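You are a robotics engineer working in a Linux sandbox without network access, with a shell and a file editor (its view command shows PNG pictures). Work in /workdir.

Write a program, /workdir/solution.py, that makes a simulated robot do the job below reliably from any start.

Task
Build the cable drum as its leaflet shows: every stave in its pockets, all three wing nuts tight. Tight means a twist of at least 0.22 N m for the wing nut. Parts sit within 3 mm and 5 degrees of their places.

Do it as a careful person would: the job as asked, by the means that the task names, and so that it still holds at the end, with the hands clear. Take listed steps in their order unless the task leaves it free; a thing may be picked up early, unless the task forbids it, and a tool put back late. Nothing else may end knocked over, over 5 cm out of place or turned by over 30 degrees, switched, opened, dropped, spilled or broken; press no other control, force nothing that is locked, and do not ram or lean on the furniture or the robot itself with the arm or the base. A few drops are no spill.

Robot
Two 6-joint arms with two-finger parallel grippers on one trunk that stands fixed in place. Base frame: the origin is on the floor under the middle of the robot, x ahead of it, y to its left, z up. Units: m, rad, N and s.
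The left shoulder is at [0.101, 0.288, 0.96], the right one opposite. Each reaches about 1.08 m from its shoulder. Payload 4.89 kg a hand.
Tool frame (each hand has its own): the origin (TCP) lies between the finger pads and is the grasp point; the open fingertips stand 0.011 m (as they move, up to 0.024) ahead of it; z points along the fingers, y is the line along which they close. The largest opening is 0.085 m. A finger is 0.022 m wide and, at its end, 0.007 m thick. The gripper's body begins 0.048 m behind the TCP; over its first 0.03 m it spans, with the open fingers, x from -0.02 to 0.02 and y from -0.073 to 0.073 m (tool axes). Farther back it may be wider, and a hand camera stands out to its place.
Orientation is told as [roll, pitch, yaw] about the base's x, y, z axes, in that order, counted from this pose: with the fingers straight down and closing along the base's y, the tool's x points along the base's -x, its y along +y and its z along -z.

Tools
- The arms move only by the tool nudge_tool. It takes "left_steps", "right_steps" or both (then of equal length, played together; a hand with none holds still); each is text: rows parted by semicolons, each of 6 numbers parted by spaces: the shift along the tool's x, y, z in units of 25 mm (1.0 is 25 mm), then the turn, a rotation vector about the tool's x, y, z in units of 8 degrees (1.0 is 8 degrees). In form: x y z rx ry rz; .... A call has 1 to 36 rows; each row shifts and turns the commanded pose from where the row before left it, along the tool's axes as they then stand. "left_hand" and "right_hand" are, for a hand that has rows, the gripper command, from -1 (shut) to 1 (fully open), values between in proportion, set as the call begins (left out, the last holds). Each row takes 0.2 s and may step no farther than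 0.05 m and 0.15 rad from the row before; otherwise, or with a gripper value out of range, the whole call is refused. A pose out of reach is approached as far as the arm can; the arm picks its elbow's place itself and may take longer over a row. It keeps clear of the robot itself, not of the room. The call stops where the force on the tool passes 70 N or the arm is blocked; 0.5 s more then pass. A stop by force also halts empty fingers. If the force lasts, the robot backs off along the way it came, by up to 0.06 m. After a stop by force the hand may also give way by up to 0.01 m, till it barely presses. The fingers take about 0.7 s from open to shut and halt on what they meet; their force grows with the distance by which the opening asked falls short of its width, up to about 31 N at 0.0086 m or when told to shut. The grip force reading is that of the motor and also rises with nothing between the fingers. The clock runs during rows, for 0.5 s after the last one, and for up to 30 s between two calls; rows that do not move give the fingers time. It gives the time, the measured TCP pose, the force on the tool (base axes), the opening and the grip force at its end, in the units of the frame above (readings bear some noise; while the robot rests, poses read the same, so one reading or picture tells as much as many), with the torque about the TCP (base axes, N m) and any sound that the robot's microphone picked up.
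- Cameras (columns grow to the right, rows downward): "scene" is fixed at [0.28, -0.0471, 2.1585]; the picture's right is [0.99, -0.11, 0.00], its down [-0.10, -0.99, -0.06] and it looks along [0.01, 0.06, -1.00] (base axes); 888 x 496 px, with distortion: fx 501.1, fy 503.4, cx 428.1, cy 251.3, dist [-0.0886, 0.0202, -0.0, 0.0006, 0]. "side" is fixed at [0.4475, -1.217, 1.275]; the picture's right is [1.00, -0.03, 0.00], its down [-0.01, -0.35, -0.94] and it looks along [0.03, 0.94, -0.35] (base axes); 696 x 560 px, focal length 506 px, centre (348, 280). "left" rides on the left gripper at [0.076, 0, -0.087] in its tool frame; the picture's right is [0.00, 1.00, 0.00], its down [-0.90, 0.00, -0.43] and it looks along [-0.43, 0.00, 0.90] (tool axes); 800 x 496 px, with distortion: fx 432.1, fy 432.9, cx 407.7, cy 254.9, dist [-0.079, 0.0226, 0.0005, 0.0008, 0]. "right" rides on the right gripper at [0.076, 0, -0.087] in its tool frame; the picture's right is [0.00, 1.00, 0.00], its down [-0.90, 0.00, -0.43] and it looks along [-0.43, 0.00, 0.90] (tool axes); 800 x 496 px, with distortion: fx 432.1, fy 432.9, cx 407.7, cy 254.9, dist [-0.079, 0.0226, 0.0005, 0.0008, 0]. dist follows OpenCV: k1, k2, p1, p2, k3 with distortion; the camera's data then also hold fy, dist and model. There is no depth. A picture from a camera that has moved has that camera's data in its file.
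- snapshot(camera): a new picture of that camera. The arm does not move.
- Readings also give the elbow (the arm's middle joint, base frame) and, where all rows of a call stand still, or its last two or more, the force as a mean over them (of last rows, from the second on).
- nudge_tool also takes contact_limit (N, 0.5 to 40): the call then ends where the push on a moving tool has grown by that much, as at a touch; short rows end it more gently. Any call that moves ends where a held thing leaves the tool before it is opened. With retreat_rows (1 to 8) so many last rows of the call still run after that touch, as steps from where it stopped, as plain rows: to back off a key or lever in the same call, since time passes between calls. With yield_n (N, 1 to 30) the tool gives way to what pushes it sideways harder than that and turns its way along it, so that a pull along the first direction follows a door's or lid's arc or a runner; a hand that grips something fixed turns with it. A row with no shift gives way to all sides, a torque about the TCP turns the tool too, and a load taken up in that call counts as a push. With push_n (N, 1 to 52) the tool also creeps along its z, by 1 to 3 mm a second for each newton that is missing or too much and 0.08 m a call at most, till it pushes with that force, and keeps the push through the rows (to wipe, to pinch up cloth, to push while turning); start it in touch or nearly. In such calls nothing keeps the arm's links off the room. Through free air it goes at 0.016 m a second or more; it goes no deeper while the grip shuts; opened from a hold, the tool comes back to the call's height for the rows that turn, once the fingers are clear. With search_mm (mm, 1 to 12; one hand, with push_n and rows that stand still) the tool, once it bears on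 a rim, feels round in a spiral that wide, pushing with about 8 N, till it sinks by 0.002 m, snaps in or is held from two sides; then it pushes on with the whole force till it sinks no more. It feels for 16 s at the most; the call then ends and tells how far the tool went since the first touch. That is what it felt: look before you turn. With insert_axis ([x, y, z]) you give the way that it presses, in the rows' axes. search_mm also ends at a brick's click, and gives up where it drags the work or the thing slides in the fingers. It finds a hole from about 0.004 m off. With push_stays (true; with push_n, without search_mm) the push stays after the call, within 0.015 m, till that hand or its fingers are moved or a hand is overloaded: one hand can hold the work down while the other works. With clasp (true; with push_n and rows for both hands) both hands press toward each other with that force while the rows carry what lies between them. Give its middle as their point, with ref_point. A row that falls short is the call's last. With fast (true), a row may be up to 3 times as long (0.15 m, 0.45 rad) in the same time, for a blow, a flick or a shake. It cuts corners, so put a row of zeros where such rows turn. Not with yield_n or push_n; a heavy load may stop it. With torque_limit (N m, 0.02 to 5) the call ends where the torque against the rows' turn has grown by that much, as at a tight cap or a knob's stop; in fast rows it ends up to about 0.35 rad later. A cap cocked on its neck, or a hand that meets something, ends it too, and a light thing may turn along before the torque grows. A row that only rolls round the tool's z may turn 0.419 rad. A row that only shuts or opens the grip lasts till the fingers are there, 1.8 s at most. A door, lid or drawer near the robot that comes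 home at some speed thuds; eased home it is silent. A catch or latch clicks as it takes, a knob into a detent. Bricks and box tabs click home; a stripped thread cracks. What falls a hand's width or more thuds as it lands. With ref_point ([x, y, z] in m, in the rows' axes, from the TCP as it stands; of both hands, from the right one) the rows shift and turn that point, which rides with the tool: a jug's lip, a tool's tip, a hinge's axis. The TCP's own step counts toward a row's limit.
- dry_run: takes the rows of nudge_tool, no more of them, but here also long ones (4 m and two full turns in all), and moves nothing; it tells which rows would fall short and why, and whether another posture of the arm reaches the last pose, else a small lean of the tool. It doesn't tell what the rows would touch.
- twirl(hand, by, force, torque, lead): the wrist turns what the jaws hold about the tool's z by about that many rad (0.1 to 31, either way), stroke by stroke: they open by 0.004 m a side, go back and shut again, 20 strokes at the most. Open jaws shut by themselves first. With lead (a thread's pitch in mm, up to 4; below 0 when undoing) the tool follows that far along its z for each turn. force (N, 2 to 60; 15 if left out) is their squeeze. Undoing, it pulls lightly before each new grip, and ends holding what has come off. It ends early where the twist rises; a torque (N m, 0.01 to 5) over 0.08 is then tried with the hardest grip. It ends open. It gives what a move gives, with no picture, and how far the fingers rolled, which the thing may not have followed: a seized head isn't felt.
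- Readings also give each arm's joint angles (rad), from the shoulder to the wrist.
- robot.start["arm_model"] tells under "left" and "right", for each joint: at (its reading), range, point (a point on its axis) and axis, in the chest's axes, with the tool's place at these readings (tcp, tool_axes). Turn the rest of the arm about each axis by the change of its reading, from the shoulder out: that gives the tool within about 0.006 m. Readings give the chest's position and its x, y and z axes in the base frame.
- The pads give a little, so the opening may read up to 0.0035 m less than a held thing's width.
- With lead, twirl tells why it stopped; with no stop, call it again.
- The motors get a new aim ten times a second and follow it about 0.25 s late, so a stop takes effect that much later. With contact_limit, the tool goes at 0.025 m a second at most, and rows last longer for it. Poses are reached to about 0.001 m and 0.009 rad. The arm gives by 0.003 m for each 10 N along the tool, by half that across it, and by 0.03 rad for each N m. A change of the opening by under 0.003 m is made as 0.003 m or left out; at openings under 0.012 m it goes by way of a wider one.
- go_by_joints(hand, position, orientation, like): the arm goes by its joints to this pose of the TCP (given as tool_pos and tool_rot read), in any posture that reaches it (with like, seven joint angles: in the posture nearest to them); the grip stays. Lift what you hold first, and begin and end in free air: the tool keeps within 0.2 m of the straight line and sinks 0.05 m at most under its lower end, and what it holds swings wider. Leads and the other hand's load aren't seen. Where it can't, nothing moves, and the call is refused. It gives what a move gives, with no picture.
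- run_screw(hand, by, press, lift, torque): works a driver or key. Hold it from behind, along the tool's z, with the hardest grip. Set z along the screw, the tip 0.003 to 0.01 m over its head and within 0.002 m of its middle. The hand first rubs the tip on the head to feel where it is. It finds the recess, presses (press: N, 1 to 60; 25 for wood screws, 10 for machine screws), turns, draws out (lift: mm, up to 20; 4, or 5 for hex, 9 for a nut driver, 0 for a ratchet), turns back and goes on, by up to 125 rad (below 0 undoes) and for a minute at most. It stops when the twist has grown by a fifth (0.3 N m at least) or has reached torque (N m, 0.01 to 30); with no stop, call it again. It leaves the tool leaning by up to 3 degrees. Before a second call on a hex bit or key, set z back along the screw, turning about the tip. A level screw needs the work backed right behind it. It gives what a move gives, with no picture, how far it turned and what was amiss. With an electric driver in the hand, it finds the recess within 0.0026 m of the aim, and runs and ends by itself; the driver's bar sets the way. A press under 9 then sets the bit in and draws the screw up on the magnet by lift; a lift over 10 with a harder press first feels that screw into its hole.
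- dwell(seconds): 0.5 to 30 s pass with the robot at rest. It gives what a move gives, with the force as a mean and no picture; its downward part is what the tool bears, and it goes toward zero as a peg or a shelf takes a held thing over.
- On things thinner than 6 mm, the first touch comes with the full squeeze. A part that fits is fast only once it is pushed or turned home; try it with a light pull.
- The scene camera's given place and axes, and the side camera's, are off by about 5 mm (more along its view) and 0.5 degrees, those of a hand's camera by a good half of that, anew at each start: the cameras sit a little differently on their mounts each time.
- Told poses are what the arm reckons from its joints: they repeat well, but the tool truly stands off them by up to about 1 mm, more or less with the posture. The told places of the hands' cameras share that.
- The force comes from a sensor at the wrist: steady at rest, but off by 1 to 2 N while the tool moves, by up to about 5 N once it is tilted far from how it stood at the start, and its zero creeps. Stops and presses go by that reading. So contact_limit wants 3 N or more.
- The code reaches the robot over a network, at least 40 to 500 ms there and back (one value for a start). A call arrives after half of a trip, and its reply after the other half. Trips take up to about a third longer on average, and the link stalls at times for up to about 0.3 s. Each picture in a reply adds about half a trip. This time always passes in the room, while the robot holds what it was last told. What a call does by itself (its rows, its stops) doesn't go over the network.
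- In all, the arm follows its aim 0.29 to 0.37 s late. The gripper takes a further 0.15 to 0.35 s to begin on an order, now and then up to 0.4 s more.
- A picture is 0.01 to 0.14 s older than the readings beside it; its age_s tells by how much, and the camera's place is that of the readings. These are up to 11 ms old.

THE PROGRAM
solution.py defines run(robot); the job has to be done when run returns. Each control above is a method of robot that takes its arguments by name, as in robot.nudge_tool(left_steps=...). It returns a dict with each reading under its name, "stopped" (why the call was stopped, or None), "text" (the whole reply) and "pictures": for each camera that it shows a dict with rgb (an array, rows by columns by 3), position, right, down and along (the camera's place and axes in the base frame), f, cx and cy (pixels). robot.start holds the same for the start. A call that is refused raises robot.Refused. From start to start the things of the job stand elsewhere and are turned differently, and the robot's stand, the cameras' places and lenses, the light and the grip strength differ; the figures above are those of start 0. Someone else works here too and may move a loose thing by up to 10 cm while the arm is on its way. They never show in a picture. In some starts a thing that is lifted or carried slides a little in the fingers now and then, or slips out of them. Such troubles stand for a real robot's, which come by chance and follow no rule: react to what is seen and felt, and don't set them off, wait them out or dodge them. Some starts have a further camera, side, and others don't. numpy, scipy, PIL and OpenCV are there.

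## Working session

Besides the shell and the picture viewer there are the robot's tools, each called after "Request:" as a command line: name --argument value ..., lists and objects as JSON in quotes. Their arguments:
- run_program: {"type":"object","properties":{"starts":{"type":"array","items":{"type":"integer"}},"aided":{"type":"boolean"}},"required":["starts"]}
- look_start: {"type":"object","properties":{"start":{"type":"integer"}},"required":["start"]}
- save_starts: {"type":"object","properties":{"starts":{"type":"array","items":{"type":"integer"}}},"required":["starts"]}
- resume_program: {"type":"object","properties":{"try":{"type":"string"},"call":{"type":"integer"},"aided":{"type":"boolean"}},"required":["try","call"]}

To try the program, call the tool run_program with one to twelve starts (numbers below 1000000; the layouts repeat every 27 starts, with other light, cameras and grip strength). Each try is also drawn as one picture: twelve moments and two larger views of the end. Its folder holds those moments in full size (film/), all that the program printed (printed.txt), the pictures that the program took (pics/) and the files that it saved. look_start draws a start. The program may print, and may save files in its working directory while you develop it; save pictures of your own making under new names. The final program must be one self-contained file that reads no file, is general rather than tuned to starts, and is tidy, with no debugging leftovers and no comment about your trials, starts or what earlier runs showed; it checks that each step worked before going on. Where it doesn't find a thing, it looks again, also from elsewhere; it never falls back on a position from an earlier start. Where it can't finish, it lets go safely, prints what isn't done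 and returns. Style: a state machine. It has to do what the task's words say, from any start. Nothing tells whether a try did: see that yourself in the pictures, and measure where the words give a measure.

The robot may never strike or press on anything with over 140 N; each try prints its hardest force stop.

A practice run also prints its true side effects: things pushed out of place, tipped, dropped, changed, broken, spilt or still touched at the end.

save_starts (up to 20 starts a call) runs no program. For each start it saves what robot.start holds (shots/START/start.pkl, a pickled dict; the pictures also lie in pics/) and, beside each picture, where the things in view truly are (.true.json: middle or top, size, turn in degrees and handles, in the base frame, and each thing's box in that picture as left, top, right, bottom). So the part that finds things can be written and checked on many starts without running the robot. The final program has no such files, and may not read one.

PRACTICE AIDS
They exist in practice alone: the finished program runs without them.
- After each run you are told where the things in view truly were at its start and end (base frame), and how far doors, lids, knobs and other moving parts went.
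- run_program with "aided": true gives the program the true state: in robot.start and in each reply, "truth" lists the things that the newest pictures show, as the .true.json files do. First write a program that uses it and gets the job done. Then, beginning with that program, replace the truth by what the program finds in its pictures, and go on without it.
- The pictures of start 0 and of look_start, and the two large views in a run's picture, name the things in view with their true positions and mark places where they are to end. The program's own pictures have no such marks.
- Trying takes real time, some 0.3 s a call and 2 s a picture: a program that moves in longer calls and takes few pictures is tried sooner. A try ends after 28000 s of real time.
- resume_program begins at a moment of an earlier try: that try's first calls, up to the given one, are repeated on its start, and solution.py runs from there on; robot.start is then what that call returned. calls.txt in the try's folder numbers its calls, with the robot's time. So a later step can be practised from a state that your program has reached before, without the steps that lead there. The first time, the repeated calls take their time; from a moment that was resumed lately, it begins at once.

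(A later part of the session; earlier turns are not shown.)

```bash
cd /workdir && cat src/g_job.py dev/harness.py dev/build.py dev/cfg.py
```

```text
# ---------------------------------------------------------------- the job
class State(Enum):
    SURVEY = auto()
    CHOOSE = auto()
    MOVE_BASE = auto()
    SIGHT_BOLTS = auto()
    PICK = auto()
    STAGE = auto()
    SET_STAVE = auto()
    SET_COVER = auto()
    SET_WASHER = auto()
    START_NUT = auto()
    RUN_NUT = auto()
    TIGHTEN_NUT = auto()
    INSPECT = auto()
    RECOVER = auto()
    LEAVE = auto()
    REPORT = auto()
    END = auto()


BUILDS = {"stave": State.SET_STAVE, "cover": State.SET_COVER, "washer": State.SET_WASHER, "nut": State.START_NUT}
PARK = {side: Pose(flip @ (0.48, -0.42, 1.06), DOWN) for side, flip in MIRROR.items()}
# Where the hands look from, round by round: x, y, z, then heading and tilt in degrees.
ROUNDS = [{"right": [(0.68, -0.14, 1.08, 0, 0), (0.8, -0.2, 1.08, 0, 8), (0.68, -0.4, 1.08, 0, 0)],
           "left": [(0.68, 0.4, 1.08, 0, 0), (0.86, 0.36, 1.08, 0, 8), (0.82, 0.12, 1.08, 0, 15), (0.68, 0.12, 1.08, 0, 0)]},
          {"right": [(0.74, -0.46, 1.06, 20, 5), (0.86, -0.3, 1.06, 20, 15), (0.8, -0.06, 1.06, 10, 18), (0.64, -0.24, 1.06, 0, 0)],
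           "left": [(0.74, 0.46, 1.06, -20, 5), (0.92, 0.3, 1.06, 0, 22), (0.76, 0.02, 1.06, -10, 10), (0.62, 0.24, 1.06, 0, 0)]},
          {"right": [(0.94, -0.36, 1.02, 150, -20), (0.9, -0.08, 1.02, 150, -20)],
           "left": [(0.96, 0.42, 1.02, -150, -20), (0.88, 0.26, 1.02, -150, -22), (0.86, 0.06, 1.02, -150, -22)]}]
SNUG, TIGHT = 0.15, 0.3         # N m; the task asks for 0.22
LAST_ROLL = ROLL_LIMIT - 0.15
PATIENCE, TROUBLE_COST = 130, 10    # steps without progress, and how many of them a trouble counts for


class Job:
    def __init__(self, robot):
        readings = dict(robot.start)
        self.arms = {side: Arm(robot, side, readings) for side in MIRROR}
        self.bench = Bench()
        self.transfer = None
        self.surveys = self.progress = self.effort = 0
        self.done = False

    def step(self, state):
        """Run one state and give the next."""
        try:
            following = getattr(self, state.name.lower())()
        except Exception as trouble:
            print(f"{state.name}: {trouble}")
            self.effort += TROUBLE_COST
            following = State.REPORT if state is State.LEAVE else State.RECOVER
        self.effort += 1
        if self.bench.progress > self.progress:
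            self.progress, self.effort, self.bench.failed_grasps = self.bench.progress, 0, []
        given_up = self.effort > PATIENCE and state in (State.RECOVER, State.CHOOSE)
        return State.LEAVE if given_up else following

    # ------------------------------------------------------------ shared actions
    def travel(self, arm, goal, opening=None):
        hang = 0.0
        if arm.load:
            corners = arm.load.held(np.concatenate(PIECES[arm.load.kind]))
            hang = -min((corners @ pose.R[2]).min() for pose in [arm.pose] + arm.line(arm.pose, goal, 1))
        arm.travel(goal, self.bench.height_for(hang) if self.bench.base else PARK[arm.side].p[2], opening)

    def park(self, arm):
        if apart(arm.pose.p, PARK[arm.side].p) > 0.06:
            self.travel(arm, PARK[arm.side])

    def use(self, side):
        """This arm, with the other one out of its way."""
        for arm in self.arms.values():
            if arm.side != side:
                self.park(arm)
        return self.arms[side]

    def use_nearest(self, point):
        return self.use(min(MIRROR, key=lambda side: apart(self.arms[side].pose.p, point)))

    def look_from(self, vantages):
        views = []
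        for side in vantages:
            arm, shots = self.use(side), []
            for x, y, z, yaw, tilt in vantages[side]:
                self.travel(arm, drawn_in(side, Pose((x, y, z), facing(deg(yaw), deg(tilt)))), OPEN)
                shots.append(arm.shoot())
            if arm.mount is None:
                arm.calibrate([shot[0] for shot in shots])
            views += map(arm.view, shots)
        return views

    def look_at_drum(self, arm):
        self.travel(arm, Pose(self.bench.base.middle + EX * 0.01, DOWN).at_height(self.bench.height_for()), OPEN)
        return arm.look()

    def feel_bench(self):
        """Touch the mat with the fingertips to learn its height."""
        side = sides_by_distance(self.bench.rack.middle)[0]
        terrain = Terrain(self.bench)
        for spot in terrain.find_spots(side, self.bench.base.middle, 0.01):
            tool = Pose(spot + EZ * fingertip(0.02), DOWN)
            if terrain.admits(side, tool, 0.02, MARGINS[0]):
                arm = self.use(side)
                self.travel(arm, tool.raised(0.02), 0.02)
                touched = arm.feel(tool.raised(-0.01), 4, 0.002)
                z = arm.pose.p[2] - fingertip(arm.reading("width"))
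                arm.move(hover(side, arm.pose))
                if touched and abs(z - spot[2]) < 0.006:
                    self.bench.z, self.bench.z_felt = z, True
                    return
        raise Trouble("the bench top could not be felt")

    def set_down(self, arm, goal):
        """Put the load on the bench and see that it stays so."""
        self.travel(arm, hover(arm.side, arm.aim(goal)))
        arm.check_load(arm.look())
        arm.move(drawn_in(arm.side, arm.aim(goal).raised(0.015)), step=0.015)
        arm.feel(arm.aim(goal).raised(-0.008), 5)
        part = settled(arm.load.kind, Pose([*arm.carried.p[:2], goal.p[2]], goal.R))
        if part.kind == "cover":
            self.bench.cover = part
        else:
            self.bench.loose.append(part)
        arm.move(arm.pose.raised(0.0005))
        arm.let_go()
        part.pose = self.bench.refit(part, arm.look())

    def feel_round(self, arm, goal, entry, force, spacing):
        """Lower the load toward its place again and again, keeping near where it sank most; yields how high it stops."""
        shifts, best, lowest = [ORIGIN, *ring(6) * spacing, *ring(12) * 2 * spacing], ORIGIN, np.inf
        for _ in range(14):
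            shift = shifts.pop(np.argmin(apart(shifts, best) + 0.1 * apart(shifts, ORIGIN)))
            height = arm.touch_down(goal.moved(shift), entry, force)
            yield height
            if height < lowest - 0.0006:
                best, lowest = shift, height

    def seat(self, arm, goal, entry, force, spacing):
        """Lower the load into its place. Where it stops early, it may also have slid in the fingers."""
        for _ in range(3):
            for height in self.feel_round(arm, goal, entry, force, spacing):
                if height < 0.0035:
                    return
                believed = arm.carried
                arm.check_load(arm.look())
                if np.linalg.norm(arm.carried.p - believed.p) > 0.002:
                    break
            else:
                break
        raise Trouble(f"the {arm.load.kind} does not go into its place")

    def over_bolt(self, arm, index, spins):
        """Hold the load over a bolt in the first of these turns that the wrist allows; gives the load's pose on the top flange."""
        bench = self.bench
        over = bench.on_bolt(index, BOLT_OUT + 0.03)
        spin = next((a for a in spins if reachable(arm.side, arm.aim(over.spun(a)))), None)
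        if spin is None:
            raise Trouble("the bolt is out of reach")
        self.travel(arm, arm.aim(over.spun(spin)))
        view = arm.look()
        arm.check_load(view)
        return bench.find_bolt(index, view.behind(solids_of([Part(arm.load.kind, arm.carried)]), 1)).spun(spin)

    def come_round_nut(self, index, turn, opening, tips_at):
        """Bring the fingers round the nut on a bolt, turned so to its wings, with their tips at the height that tips_at gives."""
        above = Pose(self.bench.on_bolt(index, BUSH_H + 0.025 + HOVER).p, DOWN)
        arm = self.use_nearest(above.p)
        if np.linalg.norm(arm.pose.p - above.p) > 0.012:
            self.travel(arm, above, NUT_SPAN + 0.01)
        nut = self.bench.find_nut(index, arm.look())
        tools = [Pose(nut.p, facing(nut.yaw + turn + a)).at_height(tips_at(nut) + fingertip(opening - 0.01)) for a in angles(2)]
        tool = min(tools, key=lambda t: abs(posture(arm.side, t).roll + LAST_ROLL - np.pi / 2))
        arm.move(tool.at_height(arm.pose.p[2]), opening)
        arm.lower(tool)
        return arm, tool

    # ------------------------------------------------------------ states
    def survey(self):
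        """Look all over the bench, from more places as long as a part is missing."""
        bench, views, first = self.bench, [], self.surveys % 2
        self.surveys += 1
        for vantages in (ROUNDS[first], ROUNDS[1 - first], ROUNDS[2]):
            views += self.look_from(vantages)
            bench.update(views)
            if not bench.z_felt:
                self.feel_bench()
                bench.update(views)
            if bench.cover_in_the_way or all(bench.missing(kind) <= 0 for kind in ("stave", "washer", "nut")):
                break
        return State.CHOOSE

    def choose(self):
        """The next step in the leaflet's order."""
        bench = self.bench
        if bench.cover_in_the_way:
            side, cover, grasp, _ = self.plan_cover()
            self.transfer = Transfer(side, cover, grasp, resting_place(bench, side, cover, grasp))
            return State.PICK
        if not bench.covered:
            site = building_site(bench)
            self.transfer = plan_clearing(bench, bench.base.middle if site is None else site)
            if self.transfer:
                return State.PICK
            if site is not None:
                return State.MOVE_BASE
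            if len(bench.filled) < len(POCKETS):
                return self.fetch("stave")
            self.transfer = self.plan_cover()
            return State.SIGHT_BOLTS
        if len(bench.washered) < len(BOLTS):
            return self.fetch("washer")
        if bench.nutted - bench.snug:
            return State.RUN_NUT
        if len(bench.nutted) < len(BOLTS):
            return self.fetch("nut")
        return State.TIGHTEN_NUT if bench.snug - bench.tight else State.INSPECT

    def plan_cover(self):
        transfer = plan_pick(self.bench, [self.bench.cover], self.arms)
        if transfer is None:
            self.bench.failed_grasps = []
            raise Trouble("no hand can get at the top flange")
        return transfer

    def fetch(self, kind):
        """Plan to pick a part of this kind, or first to bring one to where it can be picked. Staves out of the rack go first."""
        bench = self.bench
        parts = sorted(bench.spare(kind), key=lambda p: min(distance_from(side, p.middle) for side in MIRROR))
        for group in ([p for p in parts if not bench.racked(p)], [p for p in parts if bench.racked(p)]):
            self.transfer = plan_pick(bench, group, self.arms) or next(filter(None, (plan_staging(bench, p) for p in group)), None)
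            if self.transfer:
                return State.PICK
        bench.failed_grasps = []
        raise Trouble(f"no {kind} is in sight and in reach")

    def move_base(self):
        """Drag the base by one of its bolts."""
        bench = self.bench
        site = building_site(bench)
        side, handle, R = plan_drag(bench, site)
        arm = self.use(side)
        self.travel(arm, drawn_in(side, Pose(bench.base.pose(handle), R).raised(0.07)), 0.034)
        bench.refit_base([arm.look()])
        arm.lower(Pose(bench.base.pose(handle), R))
        arm.grip(0)
        if not arm.holds(2 * BOLT_R):
            raise Trouble("the fingers missed the bolt")
        path = drag_path(bench.base.pose, handle, site)
        arm.play([Pose(pose(handle), R).at_height(arm.pose.p[2]) for pose in path[1:] + path[-1:]])
        if not arm.holds(2 * BOLT_R):
            raise Trouble("the base flange did not follow")
        arm.grip(0.034)
        arm.move(arm.pose.raised(0.09))
        views = [arm.look()]
        bench.base.pose = best_guess(views, BASE, around(path[-1], (0, 0.021, 0.003), (1, 0.021, 0.003), (5, deg(16), deg(2))), 0.003, 60)
        bench.refit_base(views)
        return State.CHOOSE

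    def sight_bolts(self):
        """The top flange will hide the bolts from the hand that carries it, so that hand looks at them first."""
        self.bench.refit_bolts([self.look_at_drum(self.use(self.transfer.side))])
        return State.PICK

    def pick(self):
        """Look at the part from just above, close on it and lift it clear."""
        bench, (side, part, grasp, goal) = self.bench, self.transfer
        arm, expected = self.use(side), part.pose
        bench.failed_grasps.append(grasp.tool)
        self.travel(arm, hover(side, grasp.tool), grasp.opening)
        part.pose = bench.refit(part, arm.look())
        if np.linalg.norm(part.pose.p - expected.p) > 0.006 or part.pose.angle_to(expected) > deg(12):
            return State.CHOOSE
        tool = part.pose @ expected.inv() @ grasp.tool
        arm.lower(tool)
        arm.grip(0)
        if not arm.holds(grasp.width, grasp.slack):
            raise Trouble(f"the fingers missed the {part.kind}")
        bench.failed_grasps.pop()
        bench.loose = [other for other in bench.loose if other is not part]
        held = tool.inv() @ part.pose
        held.p[::2] = (arm.pose.inv() @ part.pose).p[::2]       # across the pads the fingers have centred it
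        arm.take_over(part.kind, held)
        arm.rise()
        return State.STAGE if goal else BUILDS[part.kind]

    def stage(self):
        self.set_down(self.arms[self.transfer.side], self.transfer.goal)
        return State.CHOOSE

    def set_stave(self):
        """The camera looks from the side of the ring that is still open. The full ring is checked by a survey."""
        bench, arm = self.bench, self.arms[self.transfer.side]
        index = bench.next_pocket()

        def cost(flip):
            tool = arm.aim(bench.pocket(index).spun(flip))
            return abs(posture(arm.side, tool).roll) > ROLL_LIMIT - 0.1, tool.R[:, 0] @ bench.pocket(index).R[:, 0] < 0

        flip = min(angles(2), key=cost)
        self.travel(arm, drawn_in(arm.side, arm.aim(bench.pocket(index).spun(flip).at_height(bench.height_for(STAVE_L / 2)))))
        view = arm.look()
        arm.check_load(view)
        bench.refit_base([view], [Part("stave", arm.carried)])
        goal = bench.pocket(index).spun(flip)
        arm.move(arm.aim(goal.raised(0.013)), step=0.03)
        self.seat(arm, goal, 0.013, 8, 0.0015)
        bench.filled.add(index)
        arm.let_go(0.01)
        return State.CHOOSE if len(bench.filled) < len(POCKETS) else State.SURVEY

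    def set_cover(self):
        bench, arm = self.bench, self.arms[self.transfer.side]
        goal = min((bench.base.pose.spun(a).raised(COVER_H) for a in angles(3)), key=arm.carried.angle_to)
        entry = BOLT_OUT + FLANGE_T + 0.004
        self.travel(arm, arm.aim(goal.raised(entry + 0.012)))
        arm.check_load(arm.look())
        self.seat(arm, goal, entry, 10, 0.0016)
        bench.covered = True
        bench.move_drum(bench.base.pose)
        arm.let_go(0.016)
        bench.refit_drum(self.look_at_drum(arm))
        return State.CHOOSE

    def set_washer(self):
        """The fingers close along the rim, clear of the bush."""
        bench, arm = self.bench, self.arms[self.transfer.side]
        index = min(set(range(len(BOLTS))) - bench.washered)
        inward = heading(-BOLTS[index]) - arm.load.held.inv().yaw
        self.seat(arm, self.over_bolt(arm, index, inward + deg([0, 25, -25, 50, -50])), BOLT_OUT + 0.003, 5, 0.0015)
        bench.washered.add(index)
        arm.let_go(0.01)
        return State.CHOOSE

    def start_nut(self):
        """Feel for where the nut sinks onto the bolt's tip, and give it its first turn."""
        bench, arm = self.bench, self.arms[self.transfer.side]
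        index = min(set(range(len(BOLTS))) - bench.nutted)
        spins = sorted(angles(48), key=lambda a: abs(posture(arm.side, arm.aim(bench.on_bolt(index).spun(a))).roll + LAST_ROLL - 0.05))
        on_tip = self.over_bolt(arm, index, spins).raised(BOLT_OUT)
        if arm.load.held.lean > deg(7):
            raise Trouble("the nut sits askew in the fingers")
        beside = arm.touch_down(on_tip.moved(on_tip.R[:, 0] * 0.0035), 0.003, 4)
        if abs(beside) > 0.0025 or not any(height < beside - 0.0016 for height in self.feel_round(arm, on_tip, 0.003, 4, 0.0011)):
            raise Trouble("the nut does not sink onto the bolt")
        nut = Pose(arm.carried.p, on_tip.R).raised(-0.0006)
        arm.move(arm.aim(nut))
        first = arm.roll
        way = [arm.aim(nut.spun(-a).raised(-a * PITCH / (2 * np.pi))) for a in np.arange(0.135, LAST_ROLL - first, 0.135)]
        if arm.play(way, torque_limit=0.25):
            arm.move(arm.aim(nut))
            if not arm.feel(arm.pose.raised(0.01), 6):
                raise Trouble("the nut jams on the bolt")
        bench.nutted.add(index)
        arm.let_go(0.01)
        return State.CHOOSE

    def run_nut(self):
        """Half turns by the wing tips, with the fingertips just over the bush, until the nut bears."""
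        bench, opening = self.bench, NUT_SPAN + 0.01
        index = min(bench.nutted - bench.snug)
        arm, tool = self.come_round_nut(index, np.pi / 2, opening, lambda nut: bench.on_bolt(index, BUSH_H + 0.0035).p[2])
        for _ in range(16):
            bears = arm.turn(LAST_ROLL - arm.roll, 0, torque_limit=SNUG)
            if not arm.holds(NUT_SPAN):
                raise Trouble("the fingers slipped off the wings")
            if bears:
                break
            arm.turn(-np.pi, opening)
            arm.settle(Pose(tool.p, facing(arm.pose.yaw + np.pi)), 0.0006)
        arm.let_go(0.01)
        nut = bench.find_nut(index, arm.look())
        down = nut.p[2] < bench.on_bolt(index, WASHER_T + 0.003).p[2]
        if bears and down:
            bench.snug.add(index)
        elif not bears and not down:
            print("The nut has not caught the thread.")
            bench.nutted.remove(index)
            bench.loose.append(Part("nut", nut))
        return State.CHOOSE

    def tighten_nut(self):
        """The last twist is given with the pads flat on the wings, just over the hub."""
        bench = self.bench
        index = min(bench.snug - bench.tight)
        seat = bench.on_bolt(index, WASHER_T).p[2]
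        arm, _ = self.come_round_nut(index, 0, 0.018, lambda nut: max(nut.p[2], seat) + 0.0125)
        arm.grip(0)
        if not arm.holds(WING_T):
            raise Trouble("the fingers missed the wings")
        idle, tight = arm.twist, False
        arm.turn(LAST_ROLL - 0.15 - arm.roll, step=0.14, torque_limit=TIGHT - 0.03)
        while not tight and arm.roll < LAST_ROLL and arm.holds(WING_T + 0.002, 0.006):
            arm.turn(0.12)
            tight = arm.twist - idle > TIGHT
        arm.let_go(0.014)
        if tight and bench.find_nut(index, arm.look()).p[2] > seat + 0.003:
            raise Trouble("the nut is tight before it is down")
        if tight:
            bench.tight.add(index)
        return State.CHOOSE

    def inspect(self):
        """A last look: the top flange lies on the drum, and every bolt has its washer and its nut."""
        bench = self.bench
        view = self.look_at_drum(self.use_nearest(bench.base.middle))
        bench.refit_drum(view)
        bench.update_bolts([view])
        self.done = len(bench.washered & bench.tight) == len(BOLTS)
        return State.LEAVE if self.done else State.SURVEY

    def recover(self):
        """Put down what a hand still holds and get clear; then everything is looked at anew."""
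        for arm in self.arms.values():
            if arm.load and arm.reading("width") > 0.003:
                part = Part(arm.load.kind, arm.carried)
                arm.take_over(part.kind, arm.pose.inv() @ part.pose)
                self.set_down(arm, resting_place(self.bench, arm.side, part, Grasp(arm.pose, arm.load.width, arm.load.width + 0.012)))
            elif arm.load or arm.reading("finger_force") > 5:
                arm.let_go(0.008)
            elif self.bench.base and arm.pose.p[2] < self.bench.height_for() - 0.01:
                arm.rise()
        return State.SURVEY

    def leave(self):
        """Take both hands away; what one still holds is lowered until it bears."""
        for arm in self.arms.values():
            if arm.load:
                arm.load = None
                arm.feel(arm.pose.at_height(self.bench.z), 5, 0.005)
                arm.let_go()
            self.park(arm)
        return State.REPORT

    def report(self):
        bench = self.bench
        print("The drum is built." if self.done else
              f"Not done: {9 - len(bench.filled)} staves, {1 - bench.covered} top flange, {3 - len(bench.washered)} washers "
              f"and {3 - len(bench.nutted)} nuts are not in place; {3 - len(bench.tight)} nuts are not tight.")
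        return State.END


def run(robot):
    job, state = Job(robot), State.SURVEY
    while state is not State.END:
        state = job.step(state)


# ======== development harness
import pickle as _pk, os as _os, time as _time, json as _json, sys as _sys, traceback as _tb
np.set_printoptions(precision=4, suppress=True, linewidth=200)
def show(p): return (p.p*1000).round(1),np.degrees(Rotation.from_matrix(p.R).as_euler('xyz')).round(1)
class Logged:
    def __init__(s, robot):
        s._r=robot; s.start=robot.start; s.n=0; s.last=robot.start; s.Refused=robot.Refused; s.pics=0
        s.f=open('log.pkl','wb'); _pk.dump(('start',{},{k:v for k,v in robot.start.items() if k!='pictures'}),s.f); s.f.flush()
    def __getattr__(s, name):
        def f(**k):
            r=getattr(s._r,name)(**k); s.n+=1
            q=dict(r); q['pictures']={c:{a:b for a,b in p.items() if a!='rgb'} for c,p in (r.get('pictures') or {}).items()}
            _pk.dump((name,k,q),s.f); s.f.flush(); s.last=r
            return r
        return f
def tell(a,tag=''):
    r=a.readings;h=a.side
    print(tag,(a.pose.p*1000).round(1),r[h+'_tool_rot'],'F',r[h+'_contact_force'],'T',r[h+'_wrist_torque'],'w',r[h+'_width'],r[h+'_finger_force'],'t',r['clock'],str(r['stopped'])[:60])
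_DBG=None
def dbg(*a): print(*a,file=_DBG or _sys.stdout,flush=True)
def _plain(x):
    if isinstance(x,Pose): return ('#pose',x.p,x.R)
    if isinstance(x,Part): return ('#part',x.kind,_plain(x.pose))
    if isinstance(x,list): return [_plain(v) for v in x]
    return x
def _unplain(x):
    if isinstance(x,tuple) and x[0]=='#pose': return Pose(x[1],x[2])
    if isinstance(x,tuple) and x[0]=='#part': return Part(x[1],_unplain(x[2]))
    if isinstance(x,list): return [_unplain(v) for v in x]
    return x
def save_job(job,state,name):
    import gzip
    d=dict(state=state.name,bench={k:_plain(v) for k,v in job.bench.__dict__.items()},arms={h:(_plain(a.mount),a.balance) for h,a in job.arms.items()},
           readings={k:v for k,v in job.arms['left'].readings.items() if k!='pictures'},job={k:v for k,v in job.__dict__.items() if isinstance(v,(int,bool))})
    _pk.dump(d,gzip.open(name,'wb',1))
def load_job(job,name):
    import gzip
    d=_pk.load(gzip.open(name,'rb'))
    job.bench.__dict__.update({k:_unplain(v) for k,v in d['bench'].items()});job.__dict__.update(d['job'])
    job.bench.cover_home=job.bench.cover_home or Pose((0.81,-0.355,0.782))
    for h,(m,b) in d['arms'].items(): job.arms[h].mount,job.arms[h].balance=_unplain(m),b
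    job.arms['left'].readings.update(d['readings'])
    return State[d['state']]
def _wrap(owner,name,after):
    f=getattr(owner,name) if owner else globals()[name]
    def g(*a,**k):
        r=f(*a,**k);after(r,*a,**k);return r
    if owner: setattr(owner,name,g)
    else: globals()[name]=g
def instrument(robot):
    n=lambda:f'[{robot.n}]'
    _wrap(None,'track',lambda r,views,shape,pose,*a,**k:_sys._getframe(2).f_code.co_name!='<genexpr>' and dbg('    ',n(),'track',_sys._getframe(2).f_code.co_name,'d',((r.pose.p-pose.p)*1000).round(1),'ang %.1f'%np.degrees(r.pose.angle_to(pose)),'sup %.2f'%r.support,r.count))
    _wrap(Arm,'check_load',lambda r,a,v:dbg('    ',n(),'held',*show(a.load.held)))
    _wrap(Arm,'feel',lambda r,a,g,*x:dbg('    ',n(),'feel',r,'off',((a.pose.p-g.p)*1000).round(1),'F',a.reading('contact_force'),'w',a.reading('width'),'load',(a.carried.p*1000).round(1) if a.load else ''))
    _wrap(Arm,'turn',lambda r,a,ang,*x,**k:dbg('    ',n(),'turn %.2f'%ang,r,'roll %.2f twist %.2f'%(a.roll,a.twist),'F',a.reading('contact_force'),'w',a.reading('width'),(a.pose.p*1000).round(1)) if ang>0 else None)
    _wrap(Bench,'move_drum',lambda r,b,p:dbg('    ',n(),'drum',*show(b.base.pose)))
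    _wrap(Bench,'refit',lambda r,b,p,v:dbg('    ',n(),'refit',p.kind,'moved',((r.p-p.pose.p)*1000).round(1),'to',*show(r)))
    _wrap(Bench,'find_nut',lambda r,b,i,v:dbg('    ',n(),'nut on bolt',((r.p-b.on_bolt(i,WASHER_T).p)*1000).round(1),show(r)[1]))
    _wrap(Bench,'find_bolt',lambda r,b,i,v:dbg('    ',n(),'tip',((r.p-b.on_bolt(i).p)*1000).round(1)))
    _wrap(Bench,'update',lambda r,b,v:dbg('    ',n(),'UPDATE',len(v),'z %.1f'%(b.z*1000),*[f"\n        {p.kind} {show(Pose(p.middle,p.pose.R))[0]} {show(p.pose)[1]}" for p in [b.base,b.cover,b.rack]+b.loose if not b.racked(p)],'\n        staves',len(b.spare('stave')),b.filled,b.covered,b.washered,b.nutted,b.snug,b.tight))
def run(robot):
    global _DBG
    import io,contextlib
    _DBG=open('debug.txt','w')
    robot=Logged(robot);instrument(robot)
    job,state=Job(robot),State.SURVEY;job.robot=robot;job.troubles=0
    if robot.start.get('clock',1)>0.5: state=load_job(job,'/workdir/runs/'+RESUME[min(RESUME,key=lambda t:abs(t-robot.start['clock']))]);job.troubles=0;RESUMED(job)
    for st in State:
        if st is not State.END:
            def guard(f):
                def g():
                    try: return f()
                    except Trouble: job.troubles+=1;raise
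                    except Exception: job.troubles+=1;dbg(_tb.format_exc());print(_tb.format_exc()[-600:]);raise
                return g
            setattr(job,st.name.lower(),guard(getattr(job,st.name.lower())))
    t0=_time.time()
    while state is not State.END and not STOP(job,state):
        t=job.transfer
        if state in(State.CHOOSE,State.SURVEY): save_job(job,state,f'state_{robot.n}.gz')
        if state is not State.CHOOSE: dbg(f'[{robot.n}]',state.name,'t',job.arms['left'].readings['clock'],'real %d'%(_time.time()-t0),*((t.side,t.part.kind,*show(t.part.pose),'grasp',*show(t.grasp.tool),t.grasp.width,*(('goal',*show(t.goal)) if t.goal else ())) if state is State.PICK else ()))
        o=io.StringIO()
        with contextlib.redirect_stdout(o): state=job.step(state)
        if o.getvalue(): dbg('!!',f'[{robot.n}]',o.getvalue().strip());print(f'[{robot.n}]',o.getvalue().strip()[:700])
    print('t',job.arms['left'].readings['clock'],'real %d'%(_time.time()-t0))
def RESUMED(job): pass
import sys,glob
s=''.join(open(f).read() for f in sorted(glob.glob('/workdir/src/*.py')))
if len(sys.argv)>1:
    s+=open('/workdir/dev/harness.py').read()
    for f in sys.argv[1:]: s+='\n'+open(f).read()
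open('/workdir/solution.py','w').write(s)
compile(s,'solution.py','exec');print(len(s.splitlines()),'lines')
RESUME={}
def STOP(job,state): return False
```

```bash
cd /workdir && for s in 21 22 23 24; do echo == $s; cat runs/014_start$s/printed.txt | cut -c1-200 | head -30; grep -A14 UPDATE runs/014_start$s/debug.txt | grep "nut \[" | head -4; done; cat dev/x_drops.py; cat dev/fake.py
```

```text
== 21
[41] STAGE: the nut has slipped
[342] PICK: the nut has slipped
[343] RECOVER: the nut has slipped
[474] STAGE: the nut is not where it was
[683] STAGE: the nut has slipped
[746] Not done: 0 staves, 0 top flange, 0 washers and 3 nuts are not in place; 3 nuts are not tight.
t 1728.8 real 2773
        nut [836.3 106.  748.3] [ 90.   0. 148.] 
        nut [639.1 -38.6 748.3] [90.   0.  71.7] 
        nut [684.2 113.1 748.3] [ 90.    0.  -48.5] 
        nut [836.4 106.1 748. ] [ 90.    0.  148.2] 
== 22
[486] The drum is built.
t 1091.4 real 2222
        nut [641.3 100.3 747.6] [ 90.   0. -11.] 
        nut [679.3 371.7 747.6] [90.   0.  -1.4] 
        nut [749.2 156.1 747.6] [  90.     0.  -152.2] 
        nut [641.4 100.5 747.1] [ 90.    0.  -11.3] 
== 23
[27] PICK: the fingers missed the washer
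[77] SET_STAVE: the stave has slipped
[98] PICK: the stave is not where it was
[119] PICK: the stave is not where it was
[138] PICK: the stave is not where it was
[159] PICK: the stave is not where it was
[548] CHOOSE: no nut is in sight and in reach
[564] CHOOSE: no nut is in sight and in reach
[582] CHOOSE: no nut is in sight and in reach
[598] CHOOSE: no nut is in sight and in reach
[616] CHOOSE: no nut is in sight and in reach
[632] CHOOSE: no nut is in sight and in reach
[650] CHOOSE: no nut is in sight and in reach
[666] CHOOSE: no nut is in sight and in reach
[684] CHOOSE: no nut is in sight and in reach
[700] CHOOSE: no nut is in sight and in reach
[718] CHOOSE: no nut is in sight and in reach
[719] Not done: 0 staves, 0 top flange, 0 washers and 1 nuts are not in place; 3 nuts are not tight.
t 1598.3 real 2966
        nut [656.7 216.6 748.7] [  90.     0.  -144.8] 
        nut [822.9 366.4 748.7] [ 90.   -0.  -42.2] 
        nut [692.  330.2 748.7] [  90.     0.  -108.1] 
        nut [656.8 216.5 748.9] [  90.     0.  -144.9] 
== 24
[443] PICK: the fingers missed the nut
[561] PICK: stopped in row 1 (left hand): the held thing left the tool; the commanded pose is now the measured one
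[686] STAGE: the nut is not where it was
[754] PICK: the nut is not where it was
[919] PICK: the fingers missed the nut
[951] Not done: 0 staves, 0 top flange, 0 washers and 1 nuts are not in place; 3 nuts are not tight.
t 1902.2 real 3383
        nut [676.3  29.6 747.1] [ 90.    0.  121.8] 
        nut [640.  136.4 747.1] [ 90.    0.  -63.8] 
        nut [740.7 408.1 747.1] [  90.     0.  -158.8] 
        nut [676.3  29.4 747.8] [ 90.   -0.  121.8] 
RESUME={}
def STOP(job,state): return job.troubles>3 or job.done
_choose=Job.choose
def _toss(job,arm,target,rng):
    d=unit((target-arm.pose.p)*LEVEL)
    h=job.bench.height_for(arm.pose.p[2]-Part(arm.load.part.kind,arm.carried).corners[:,2].min())
    R=arm.pose.R if arm.pose.lean<0.3 else DOWN
    job.travel(arm,drawn_in(arm.side,Pose([*(target-d*0.075)[:2],h],R)))
    w=arm.load.width;arm.load=None
    arm.play([drawn_in(arm.side,p) for p in arm.line(arm.pose,arm.pose.moved(d*0.16),0.04)],min(OPEN,w+0.03))
    dbg('toss',f'[{job.robot.n}]',target)
def choose(job):
    b=job.bench
    if not hasattr(job,'rng'): job.rng=np.random.default_rng(int(job.robot.start['left_tool_pos'][0]*1e4));job.k=int(job.rng.integers(2,7))
    if len(b.filled)<job.k: return _choose(job)
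    rng=job.rng
    places=[b.rack.middle,b.cover.middle,b.base.middle,b.rack.middle]
    rng.shuffle(places)
    for kind,place in zip(('washer','nut','washer','nut'),places):
        try:
            t=plan_pick(b,b.spare(kind),job.arms) or next((t for t in (plan_staging(b,p) for p in b.spare(kind)) if t),None)
            if not t: continue
            target=place+rng.uniform(-0.06,0.06,3)*LEVEL
            if distance_from(t.side,target)>0.86: target=b.base.middle+rng.uniform(-0.08,0.08,3)*LEVEL
            _toss(job,job.take(t),target,rng)
        except Trouble as e:
            dbg('x',e)
            for a in job.arms.values(): a.load=None
    for _ in range(2):
        try:
            t=plan_pick(b,b.spare('stave'),job.arms)
            f=rng.uniform(0.15,1.0);target=t.part.middle*(1-f)+b.pocket(int(rng.integers(9))).p*f
            _toss(job,job.take(t),target,rng)
        except Trouble as e:
            dbg('x',e)
            for a in job.arms.values(): a.load=None
    save_job(job,State.SURVEY,f'state_{job.robot.n}.gz');dbg('pics from',job.robot.n)
    for vantages in ROUNDS:
        for side in vantages:
            arm=job.use(side)
            for x,y,z,yaw,tilt in vantages[side]:
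                job.travel(arm,drawn_in(side,Pose((x,y,z),facing(deg(yaw),deg(tilt)))),OPEN);arm.shoot()
    job.done=True
    return State.END
Job.choose=choose
exec(open('/workdir/dev/off.py').read())
import gzip,traceback
def surveyed(s,fresh=False):
    f=f'/workdir/runs/009_start{s}/bench2.gz';b=Bench()
    if fresh or not os.path.exists(f):
        b.update(views_of(f'009_start{s}'));pickle.dump({k:_plain(v) for k,v in b.__dict__.items()},gzip.open(f,'wb',1))
    b.__dict__.update({k:_unplain(v) for k,v in pickle.load(gzip.open(f,'rb')).items()});b.z_felt=True
    return b
class Fake:
    class Refused(Exception):pass
    def __init__(s):
        s.start={};s.t=0;s.P={};s.job=None;s.warn={};s.state=None;s.n=0
        for h in MIRROR:s.set(h,Pose(MIRROR[h]@(0.53,-0.4,1.05),DOWN));s.start[h+'_width']=OPEN;s.start[h+'_wrist_torque']=np.zeros(3);s.start[h+'_finger_force']=0
    def set(s,h,p):
        s.P[h]=p;s.start[h+'_tool_pos']=p.p;s.start[h+'_tool_rot']=Rotation.from_matrix(p.R@DOWN).as_euler('xyz')
    def nudge_tool(s,**k):
        h='left' if 'left_steps' in k else 'right';p=s.P[h];rows=np.array([[float(x) for x in r.split()] for r in k[h+'_steps'].split(';')])
        if h+'_hand' in k:
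            w=(k[h+'_hand']+1)/2*OPEN;s.start[h+'_width']=w if w>0 else (s.job.transfer.grasp.width if s.state.name=='PICK' else 0.008);s.t+=0.7
        T=s.terrain
        for r in rows:
            d,a=r[:3]*0.025,r[3:]*deg(8)
            assert np.linalg.norm(d)<=0.05 and (np.linalg.norm(a)<=0.15 or np.abs(r[:5]).max()<1e-9 and abs(a[2])<0.419),r
            p=p@Pose(d,rot(a));q=posture(h,p)
            if q.stretch>0.814 or abs(q.roll)>3.0 or not 0.4<q.bend<2.75 or not -1.3<q.pitch<1.0: s.warn[s.n,s.state.name,'reach']=np.round(q[:4],3)
            if T and s.state.name!='SET_STAVE' and not T.clears(h,p.raised(0.004),s.start[h+'_width'],0.0015): s.warn[s.n,s.state.name,'hit']=p.p.round(3)
        s.t+=0.2*len(rows)+0.8;s.set(h,p);s.start['stopped']=None;s.start['clock']=s.t
        return s.start
def mock():
    global best_guess
    Arm.check_load=lambda a,v:None
    def _feel(a,goal,force,step=0.003):
        if step==0.005: a.play(a.line(a.pose,goal,step));return False
        if step==0.002:
            a.n=getattr(a,'n',0)+1;goal=goal.raised(0.006 if a.n%2 else 0.0035)
        else: goal=goal.raised(0.008 if a.robot.state.name=='STAGE' else 0.0055)
        a.play(a.line(a.pose,goal,step));return True
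    Arm.feel=_feel
    Bench.refit=lambda b,p,v:p.pose
    Bench.refit_base=lambda b,*a:None
    Bench.refit_bolts=Bench.refit_drum=Bench.update_bolts=lambda b,*a:None
    Bench.find_bolt=lambda b,i,v:b.on_bolt(i)
    class NoView:
        def behind(s,*a):return s
    Arm.look=lambda a:NoView()
    def _tn(j): j.bench.snug|=j.bench.nutted;j.bench.tight|=j.bench.nutted;j.robot.t+=80;return State.CHOOSE
    def _sv(j): j.bench.clutter=j.bench.clutter*((apart(PLAN.xy,j.bench.rack.middle)>0.19)|j.bench.fixtures);return State.CHOOSE
    Job.run_nut=_tn;Job.survey=_sv
    _bg=best_guess
    best_guess=lambda views,shape,guesses,*a: guesses[len(guesses)//2] if isinstance(views[0],NoView) else _bg(views,shape,guesses,*a)
def play(b,verbose=True):
    r=Fake();j=Job(r);r.job=j;j.robot=r;j.bench=b;state=State.CHOOSE;out=[];t0=time.time()
    while state is not State.END:
        r.state=state;t=j.transfer;r.n+=1
        r.terrain=None if state in(State.CHOOSE,) else Terrain(b,b.base if state is State.MOVE_BASE else t.part if t else None)
        if state is State.STAGE:
            pl=t.goal@t.part.pose.inv()@t.grasp.tool
            out.append(f"{t.side[0]}:{t.part.kind}({t.part.middle[0]*1000:.0f},{t.part.middle[1]*1000:.0f})t{np.degrees(np.arcsin(-t.grasp.tool.R[2,0])):.0f}w{t.grasp.width*1000:.0f}>({t.goal.p[0]*1000:.0f},{t.goal.p[1]*1000:.0f})t{np.degrees(np.arcsin(-pl.R[2,0])):.0f}{'U' if Part(t.part.kind,t.goal).upright else 'L'}")
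        elif state is State.MOVE_BASE: out.append('BASE>%s'%(building_site(b)[:2]*1000).round())
        elif state in(State.SET_COVER,State.SET_WASHER,State.START_NUT) or state is State.SET_STAVE and t.side=='right': out.append(t.side[0]+':'+state.name.split('_')[1][0])
        if r.n>250: out.append('LOOP');break
        if state is State.REPORT: break
        try: state=getattr(j,state.name.lower())()
        except Trouble as e: out.append(f'FAIL {state.name} {e}');break
    print(' '.join(out),'t %.0f real %.0f'%(r.t,time.time()-t0),r.warn or '',flush=True)
if __name__=='__main__':
    B={s:surveyed(s) for s in map(int,sys.argv[1:])};mock()
    for s,b in B.items():
        print('== start',s,'z',round(b.z,4),'rack',*show(b.rack.pose),[len(b.spare(k)) for k in('stave','washer','nut')])
        try: play(b)
        except Exception: traceback.print_exc()
```

```bash
cd /workdir && cat dev/off.py; ls shots; cat shots/0/pics/*scene*.true.json 2>/dev/null | head -c 3000; ls shots/0 shots/0/pics
```

```text
import pickle,glob,json,time,sys,os
for _f in sorted(glob.glob('/workdir/src/*.py')): exec(compile(open(_f).read(),_f,'exec'))
np.set_printoptions(precision=4,suppress=True,linewidth=200)
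def toolpose(l,h): return Pose(l[h+'_tool_pos'],Rotation.from_euler('xyz',l[h+'_tool_rot']).as_matrix()@DOWN)
_M={}
def startinfo(s,h):
    if (s,h) not in _M:
        d=pickle.load(open(f'/workdir/shots/{s}/start.pkl','rb'));_M[s,h]=find_mount([d['pictures'][h]]),find_balance([d['pictures'][h]])
    return _M[s,h]
def old(f,h,s=0):
    d=pickle.load(open('/workdir/runs/'+f+'.pkl','rb'));m,c=startinfo(s,h);v=View(d['pic'],toolpose(d['last'],h),m,d['last'][h+'_width'],c);v.width=d['last'][h+'_width'];return v
def show(p): return (p.p*1000).round(2),np.degrees(Rotation.from_matrix(p.R).as_euler('xyz')).round(2)
def overlay(v,items,crop=None,sc=2,ch=None,label=None):
    im=np.clip(v.rgb,0,255).astype(np.uint8)[:,:,::-1].copy();im=(255*(im/255.)**0.75).astype(np.uint8)
    if ch: x=v.images[ch];im=np.dstack([np.clip(x*255 if ch.startswith('is_') else x*2.5+100,0,255).astype(np.uint8)]*3)
    im[v.shown==0,2]=np.minimum(im[v.shown==0,2].astype(int)+25,255)
    im=cv2.resize(im,None,fx=sc,fy=sc,interpolation=cv2.INTER_CUBIC if sc>=1 else cv2.INTER_AREA)
    for shape,pose in items:
        e=shape.edges(v,pose)
        if len(e):
          for q in v.project(pose(e[:,0])): cv2.circle(im,tuple(np.round(((q+.5)*sc-.5)*8).astype(int)),8,(255,0,255),-1,shift=3)
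    if crop is not None: x0,y0,x1,y1=[max(0,int(c*sc)) for c in crop];im=im[y0:y1,x0:x1].copy()
    if label is not None: cv2.putText(im,str(label),(3,14),0,0.5,(0,255,255),1)
    return im
def grid(ims,cols,name='a'):
    H=max(i.shape[0] for i in ims);W=max(i.shape[1] for i in ims)
    ims=[cv2.copyMakeBorder(i,0,H-i.shape[0],0,W-i.shape[1],0) for i in ims]
    while len(ims)%cols:ims.append(ims[0]*0)
    cv2.imwrite(f'/workdir/v/{name}.png',np.vstack([np.hstack(ims[k:k+cols]) for k in range(0,len(ims),cols)]))
def readlog(run):
    out=[];f=open(f'/workdir/runs/{run}/log.pkl','rb')
    while True:
        try: out.append(pickle.load(f))
        except Exception: return out
def shots_of(run):
    log=readlog(run);rd=dict(log[0][2]);files=sorted(glob.glob(f'/workdir/runs/{run}/pics/*.png'),key=lambda f:int(os.path.basename(f).split('_')[0]))
    files=[f for f in files if not os.path.basename(f).startswith('000')];out=[]
    for i,(n,a,r) in enumerate(log[1:]):
        if n=='snapshot':
            if len(out)>=len(files):break
            h=a['camera'];out.append(dict(side=h,pic=dict(r['pictures'][h]),file=files[len(out)],tool=toolpose(rd,h),width=rd[h+'_width'],call=i+1,clock=rd['clock'],truth=r.get('truth')))
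        elif n!='note': rd.update(r)
    return out
def pic_of(s): s['pic']['rgb']=cv2.imread(s['file'])[:,:,::-1];return s['pic']
def cal_of(run,S):
    f=f'/workdir/runs/{run}/cal.pkl'
    if os.path.exists(f): return {h:(Pose(*m),b) for h,(m,b) in pickle.load(open(f,'rb')).items()}
    c={}
    for h in('left','right'):
        ps=[pic_of(s) for s in [s for s in S if s['side']==h and s['width']>0.084][:3]]
        c[h]=(find_mount(ps),find_balance(ps)) if ps else startinfo(int(run.split('start')[1]),h)
    pickle.dump({h:((m.p,m.R),b) for h,(m,b) in c.items()},open(f,'wb'));return c
def views_of(run,which=None):
    S=shots_of(run);c=cal_of(run,S);vs=[]
    for k,s in enumerate(S):
        if which is not None and not(which(s) if callable(which) else s['call'] in which):continue
        v=View(pic_of(s),s['tool'],c[s['side']][0],s['width'],c[s['side']][1]);v.__dict__.update({k:s[k] for k in('side','tool','width','call','clock','truth')});vs.append(v)
    return vs
def truth_of(s):
    T={}
    for f in glob.glob(f'/workdir/shots/{s%27}/pics/*.true.json'):
        d=json.load(open(f));d=d if isinstance(d,list) else d.get('things',d)
        for t in d: T[t['name'],tuple(t['centre'])]=t
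    return list(T.values())
import gzip
_h=open('/workdir/dev/harness.py').read();exec(_h[_h.index('def _plain'):_h.index('def save_job')])
def bench_at(run,call):
    k=max(c for c in (int(f.split('_')[-1][:-3]) for f in glob.glob(f'/workdir/runs/{run}/state_*.gz')) if c<=call)
    b=Bench();b.__dict__.update({k:_unplain(v) for k,v in pickle.load(gzip.open(f'/workdir/runs/{run}/state_{k}.gz','rb'))['bench'].items()});return b
def true_of(v,name): return [t for t in v.truth or [] if name in t['name']]
0
1
10
11
12
13
14
15
16
17
18
19
2
20
21
22
23
24
25
26
27
28
3
4
5
54
6
7
8
9
{"time_s": 0.0, "things": [{"name": "bolted drum flange", "centre": [0.794, -0.058, 0.806], "size": [0.25, 0.25, 0.132], "yaw": 12.0, "tilt": 0, "foot_top_z": [0.74, 0.872], "box": [559, 226, 645, 314]}, {"name": "bushed drum flange", "centre": [0.81, -0.355, 0.783], "size": [0.25, 0.25, 0.031], "yaw": -90.0, "tilt": 0, "foot_top_z": [0.768, 0.799], "box": [578, 329, 668, 422]}, {"name": "drum stave", "centre": [0.82, 0.163, 0.796], "size": [0.046, 0.012, 0.1], "yaw": -90.0, "tilt": 0, "foot_top_z": [0.746, 0.846], "box": [600, 178, 617, 200]}, {"name": "drum stave", "centre": [0.82, 0.235, 0.796], "size": [0.046, 0.012, 0.1], "yaw": -90.0, "tilt": 0, "foot_top_z": [0.746, 0.846], "box": [596, 151, 614, 175]}, {"name": "drum stave", "centre": [0.82, 0.307, 0.796], "size": [0.046, 0.012, 0.1], "yaw": -90.0, "tilt": 0, "foot_top_z": [0.746, 0.846], "box": [593, 126, 610, 151]}, {"name": "drum stave", "centre": [0.875, 0.163, 0.796], "size": [0.046, 0.012, 0.1], "yaw": -90.0, "tilt": 0, "foot_top_z": [0.746, 0.846], "box": [618, 175, 637, 199]}, {"name": "drum stave", "centre": [0.875, 0.235, 0.796], "size": [0.046, 0.012, 0.1], "yaw": -90.0, "tilt": 0, "foot_top_z": [0.746, 0.846], "box": [615, 150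, 633, 174]}, {"name": "drum stave", "centre": [0.875, 0.307, 0.796], "size": [0.046, 0.012, 0.1], "yaw": -90.0, "tilt": 0, "foot_top_z": [0.746, 0.846], "box": [612, 124, 629, 150]}, {"name": "drum stave", "centre": [0.93, 0.163, 0.796], "size": [0.046, 0.012, 0.1], "yaw": -90.0, "tilt": 0, "foot_top_z": [0.746, 0.846], "box": [636, 174, 656, 197]}, {"name": "drum stave", "centre": [0.93, 0.235, 0.796], "size": [0.046, 0.012, 0.1], "yaw": -90.0, "tilt": 0, "foot_top_z": [0.746, 0.846], "box": [634, 148, 653, 172]}, {"name": "drum stave", "centre": [0.93, 0.307, 0.796], "size": [0.046, 0.012, 0.1], "yaw": -90.0, "tilt": 0, "foot_top_z": [0.746, 0.846], "box": [630, 123, 649, 147]}, {"name": "thick washer", "centre": [0.706, 0.179, 0.744], "size": [0.028, 0.028, 0.008], "yaw": -144.0, "tilt": 0, "foot_top_z": [0.74, 0.748], "box": [557, 186, 567, 196]}, {"name": "thick washer", "centre": [0.762, 0.193, 0.744], "size": [0.028, 0.028, 0.008], "yaw": 95.0, "tilt": 0, "foot_top_z": [0.74, 0.748], "box": [575, 180, 585, 189]}, {"name": "thick washer", "centre": [1.008, 0.323, 0.744], "size": [0.028, 0.028, 0.008], "yaw": -87.0, "tilt": 0, "foot_top_z": [0.74, 0.748], "box": [650, 128, 661, 139]}, {"name": "wing nut", "centre": [0.756, 0.272, 0.748], "size": [0.038, 0.016, 0.021], "yaw": -17.0, "tilt": 90, "foot_top_z": [0.74, 0.756], "box": [568, 153, 582, 162]}, {"name": "wing nut", "centre": [0.708, 0.351, 0.748], "size": [0.038, 0.016, 0.021], "yaw": -126.0, "tilt": 90, "foot_top_z": [0.74, 0.756], "box": [549, 125, 560, 137]}]}shots/0:
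pics
start.pkl

shots/0/pics:
000_left.json
000_left.png
000_left.true.json
000_right.json
000_right.png
000_right.true.json
000_scene.json
000_scene.png
000_scene.true.json
000_side.json
000_side.png
000_side.true.json
```

```bash
cd /workdir && export OMP_NUM_THREADS=1 && (timeout 500 python3 dev/fake.py 1 2 3 4 5 6 > /tmp/f1.txt 2>&1 & timeout 500 python3 dev/fake.py 7 8 9 10 11 12 > /tmp/f2.txt 2>&1; wait); cat /tmp/f1.txt /tmp/f2.txt | cut -c1-600
```

```text
== start 1 z 0.7396 rack [873.43 234.06 739.62] [ 0.    0.   90.04] [9, 3, 3]
l:nut(717,104)t-0w38>(644,182)t-60L r:nut(633,-33)t-0w38>(641,-274)t-60L BASE>[746.  -6.] r:C l:W l:W l:W r:N l:N r:nut(623,-200)t-15w38>(643,-254)t45L r:N t 795 real 4 
== start 2 z 0.7398 rack [872.95 233.71 739.77] [ 0.    0.   90.19] [9, 3, 3]
BASE>[746.  -6.] r:C l:W l:W l:washer(1064,316)t-25w28>(878,452)t-25U l:W l:nut(617,301)t-0w38>(646,295)t-60L l:N l:nut(701,373)t-0w38>(695,374)t-60L l:N l:nut(833,397)t-0w38>(829,400)t-60L l:N t 817 real 4 
== start 3 z 0.7408 rack [873.08 232.73 740.77] [ 0.    0.   89.89] [9, 3, 3]
l:nut(719,107)t-0w38>(667,282)t-60L r:washer(645,-130)t-0w28>(644,-252)t-0U BASE>[746.  -6.] l:nut(865,116)t-0w38>(742,335)t-0L r:C r:W l:W l:washer(992,174)t-15w28>(878,392)t-15U l:W l:N l:nut(742,324)t-0w38>(737,326)t-60L l:N l:nut(754,251)t-0w38>(737,260)t-60L l:N t 866 real 5 
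== start 4 z 0.7392 rack [873.52 234.6  739.24] [ 0.   0.  90.2] [9, 3, 3]
r:washer(639,-80)t-0w28>(642,-246)t-0U BASE>[748.  -2.] r:C r:W l:W l:W l:nut(635,317)t-0w38>(648,306)t7L l:nut(648,316)t-0w38>(643,314)t-60L l:N l:nut(739,285)t-0w38>(735,282)t-60L l:N l:nut(807,427)t-0w38>(801,430)t-60L l:N t 841 real 4 
== start 5 z 0.7397 rack [874.02 234.22 739.71] [ 0.    0.   90.25] [9, 3, 3]
l:nut(792,108)t-20w21>(664,266)t-20L BASE>[748.  -2.] r:C l:W l:W l:washer(1050,149)t-35w28>(878,394)t-35U l:W l:nut(660,276)t-0w38>(655,274)t-60L l:N l:nut(671,203)t-0w38>(653,250)t-60L l:N l:nut(709,331)t-0w38>(703,330)t-60L l:N t 836 real 4 
== start 6 z 0.7399 rack [873.5  234.37 739.93] [ 0.    0.   90.09] [9, 3, 3]
r:nut(694,-57)t-0w38>(645,-256)t-60L l:nut(751,120)t-0w38>(667,254)t-60L l:washer(679,22)t-0w28>(630,208)t-0U l:washer(689,124)t-0w28>(672,324)t-0U BASE>[746.  -6.] r:C l:W l:W l:W r:N l:N l:nut(624,375)t-0w38>(644,380)t-60L l:N t 849 real 4 
== start 7 z 0.7397 rack [873.9  234.28 739.73] [ 0.    0.   90.07] [9, 3, 3]
l:nut(712,119)t-0w38>(642,319)t-60L l:nut(730,176)t-0w38>(694,201)t-60L BASE>[748.  -2.] r:C l:W l:W l:washer(1088,265)t-45w28>(878,394)t-45U l:W l:N l:N l:nut(617,202)t-0w38>(643,248)t-60L l:N t 809 real 4 
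== start 8 z 0.7392 rack [874.09 234.61 739.2 ] [ 0.    0.   90.17] [9, 3, 3]
l:nut(609,43)t-30w38>(645,246)t45U l:nut(736,143)t-0w38>(640,323)t-60L l:washer(668,120)t-0w28>(706,226)t-0U BASE>[748.  -2.] r:C r:W l:W l:washer(1054,295)t-25w28>(878,394)t-25U l:W l:N l:N l:nut(705,349)t-0w38>(701,352)t-60L l:N t 835 real 3 
== start 9 z 0.7393 rack [873.82 234.31 739.27] [ 0.    0.   90.17] [9, 3, 3]
l:washer(662,112)t-0w28>(642,242)t-0U BASE>[748.  -2.] r:C l:W l:W l:washer(996,198)t-15w28>(878,394)t-15U l:W l:nut(711,424)t-0w38>(707,426)t-60L l:N l:nut(744,211)t-0w38>(729,260)t-60L l:N l:nut(1020,331)t15w38>(868,400)t15L l:nut(878,400)t-15w38>(873,400)t45L l:N t 859 real 4 
== start 10 z 0.7396 rack [874.01 234.35 739.62] [ 0.    0.   90.12] [9, 3, 3]
BASE>[748.  -2.] r:C l:W l:washer(980,201)t-15w28>(876,394)t-15U l:W l:washer(968,42)t-25w28>(748,264)t-25U l:W l:nut(643,196)t-0w38>(641,251)t28L l:nut(648,244)t-0w38>(643,246)t-60L l:N l:nut(720,342)t-0w38>(715,340)t-60L l:N l:nut(946,387)t-0w38>(873,402)t-60L l:N t 858 real 4 
== start 11 z 0.7399 rack [873.17 334.38 739.92] [ 0.    0.   90.02] [9, 3, 3]
BASE>[746.   6.] r:C l:W l:W l:W l:nut(645,329)t-0w38>(644,332)t-60L l:N l:nut(678,424)t-0w38>(671,417)t7L l:nut(678,424)t-0w38>(674,420)t-60L l:N l:nut(761,523)t-0w38>(757,522)t-60L l:N t 816 real 3 
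== start 12 z 0.7392 rack [873.93 333.73 739.19] [ 0.    0.   89.92] [9, 3, 3]
BASE>[746.   6.] r:C l:W l:W l:W l:nut(716,211)t-60w38>(707,267)t15U l:N l:nut(755,446)t-0w38>(742,451)t-60L l:N l:nut(965,228)t-20w21>(738,260)t-20L l:nut(742,270)t-0w38>(737,268)t-60L l:N t 816 real 4 
```

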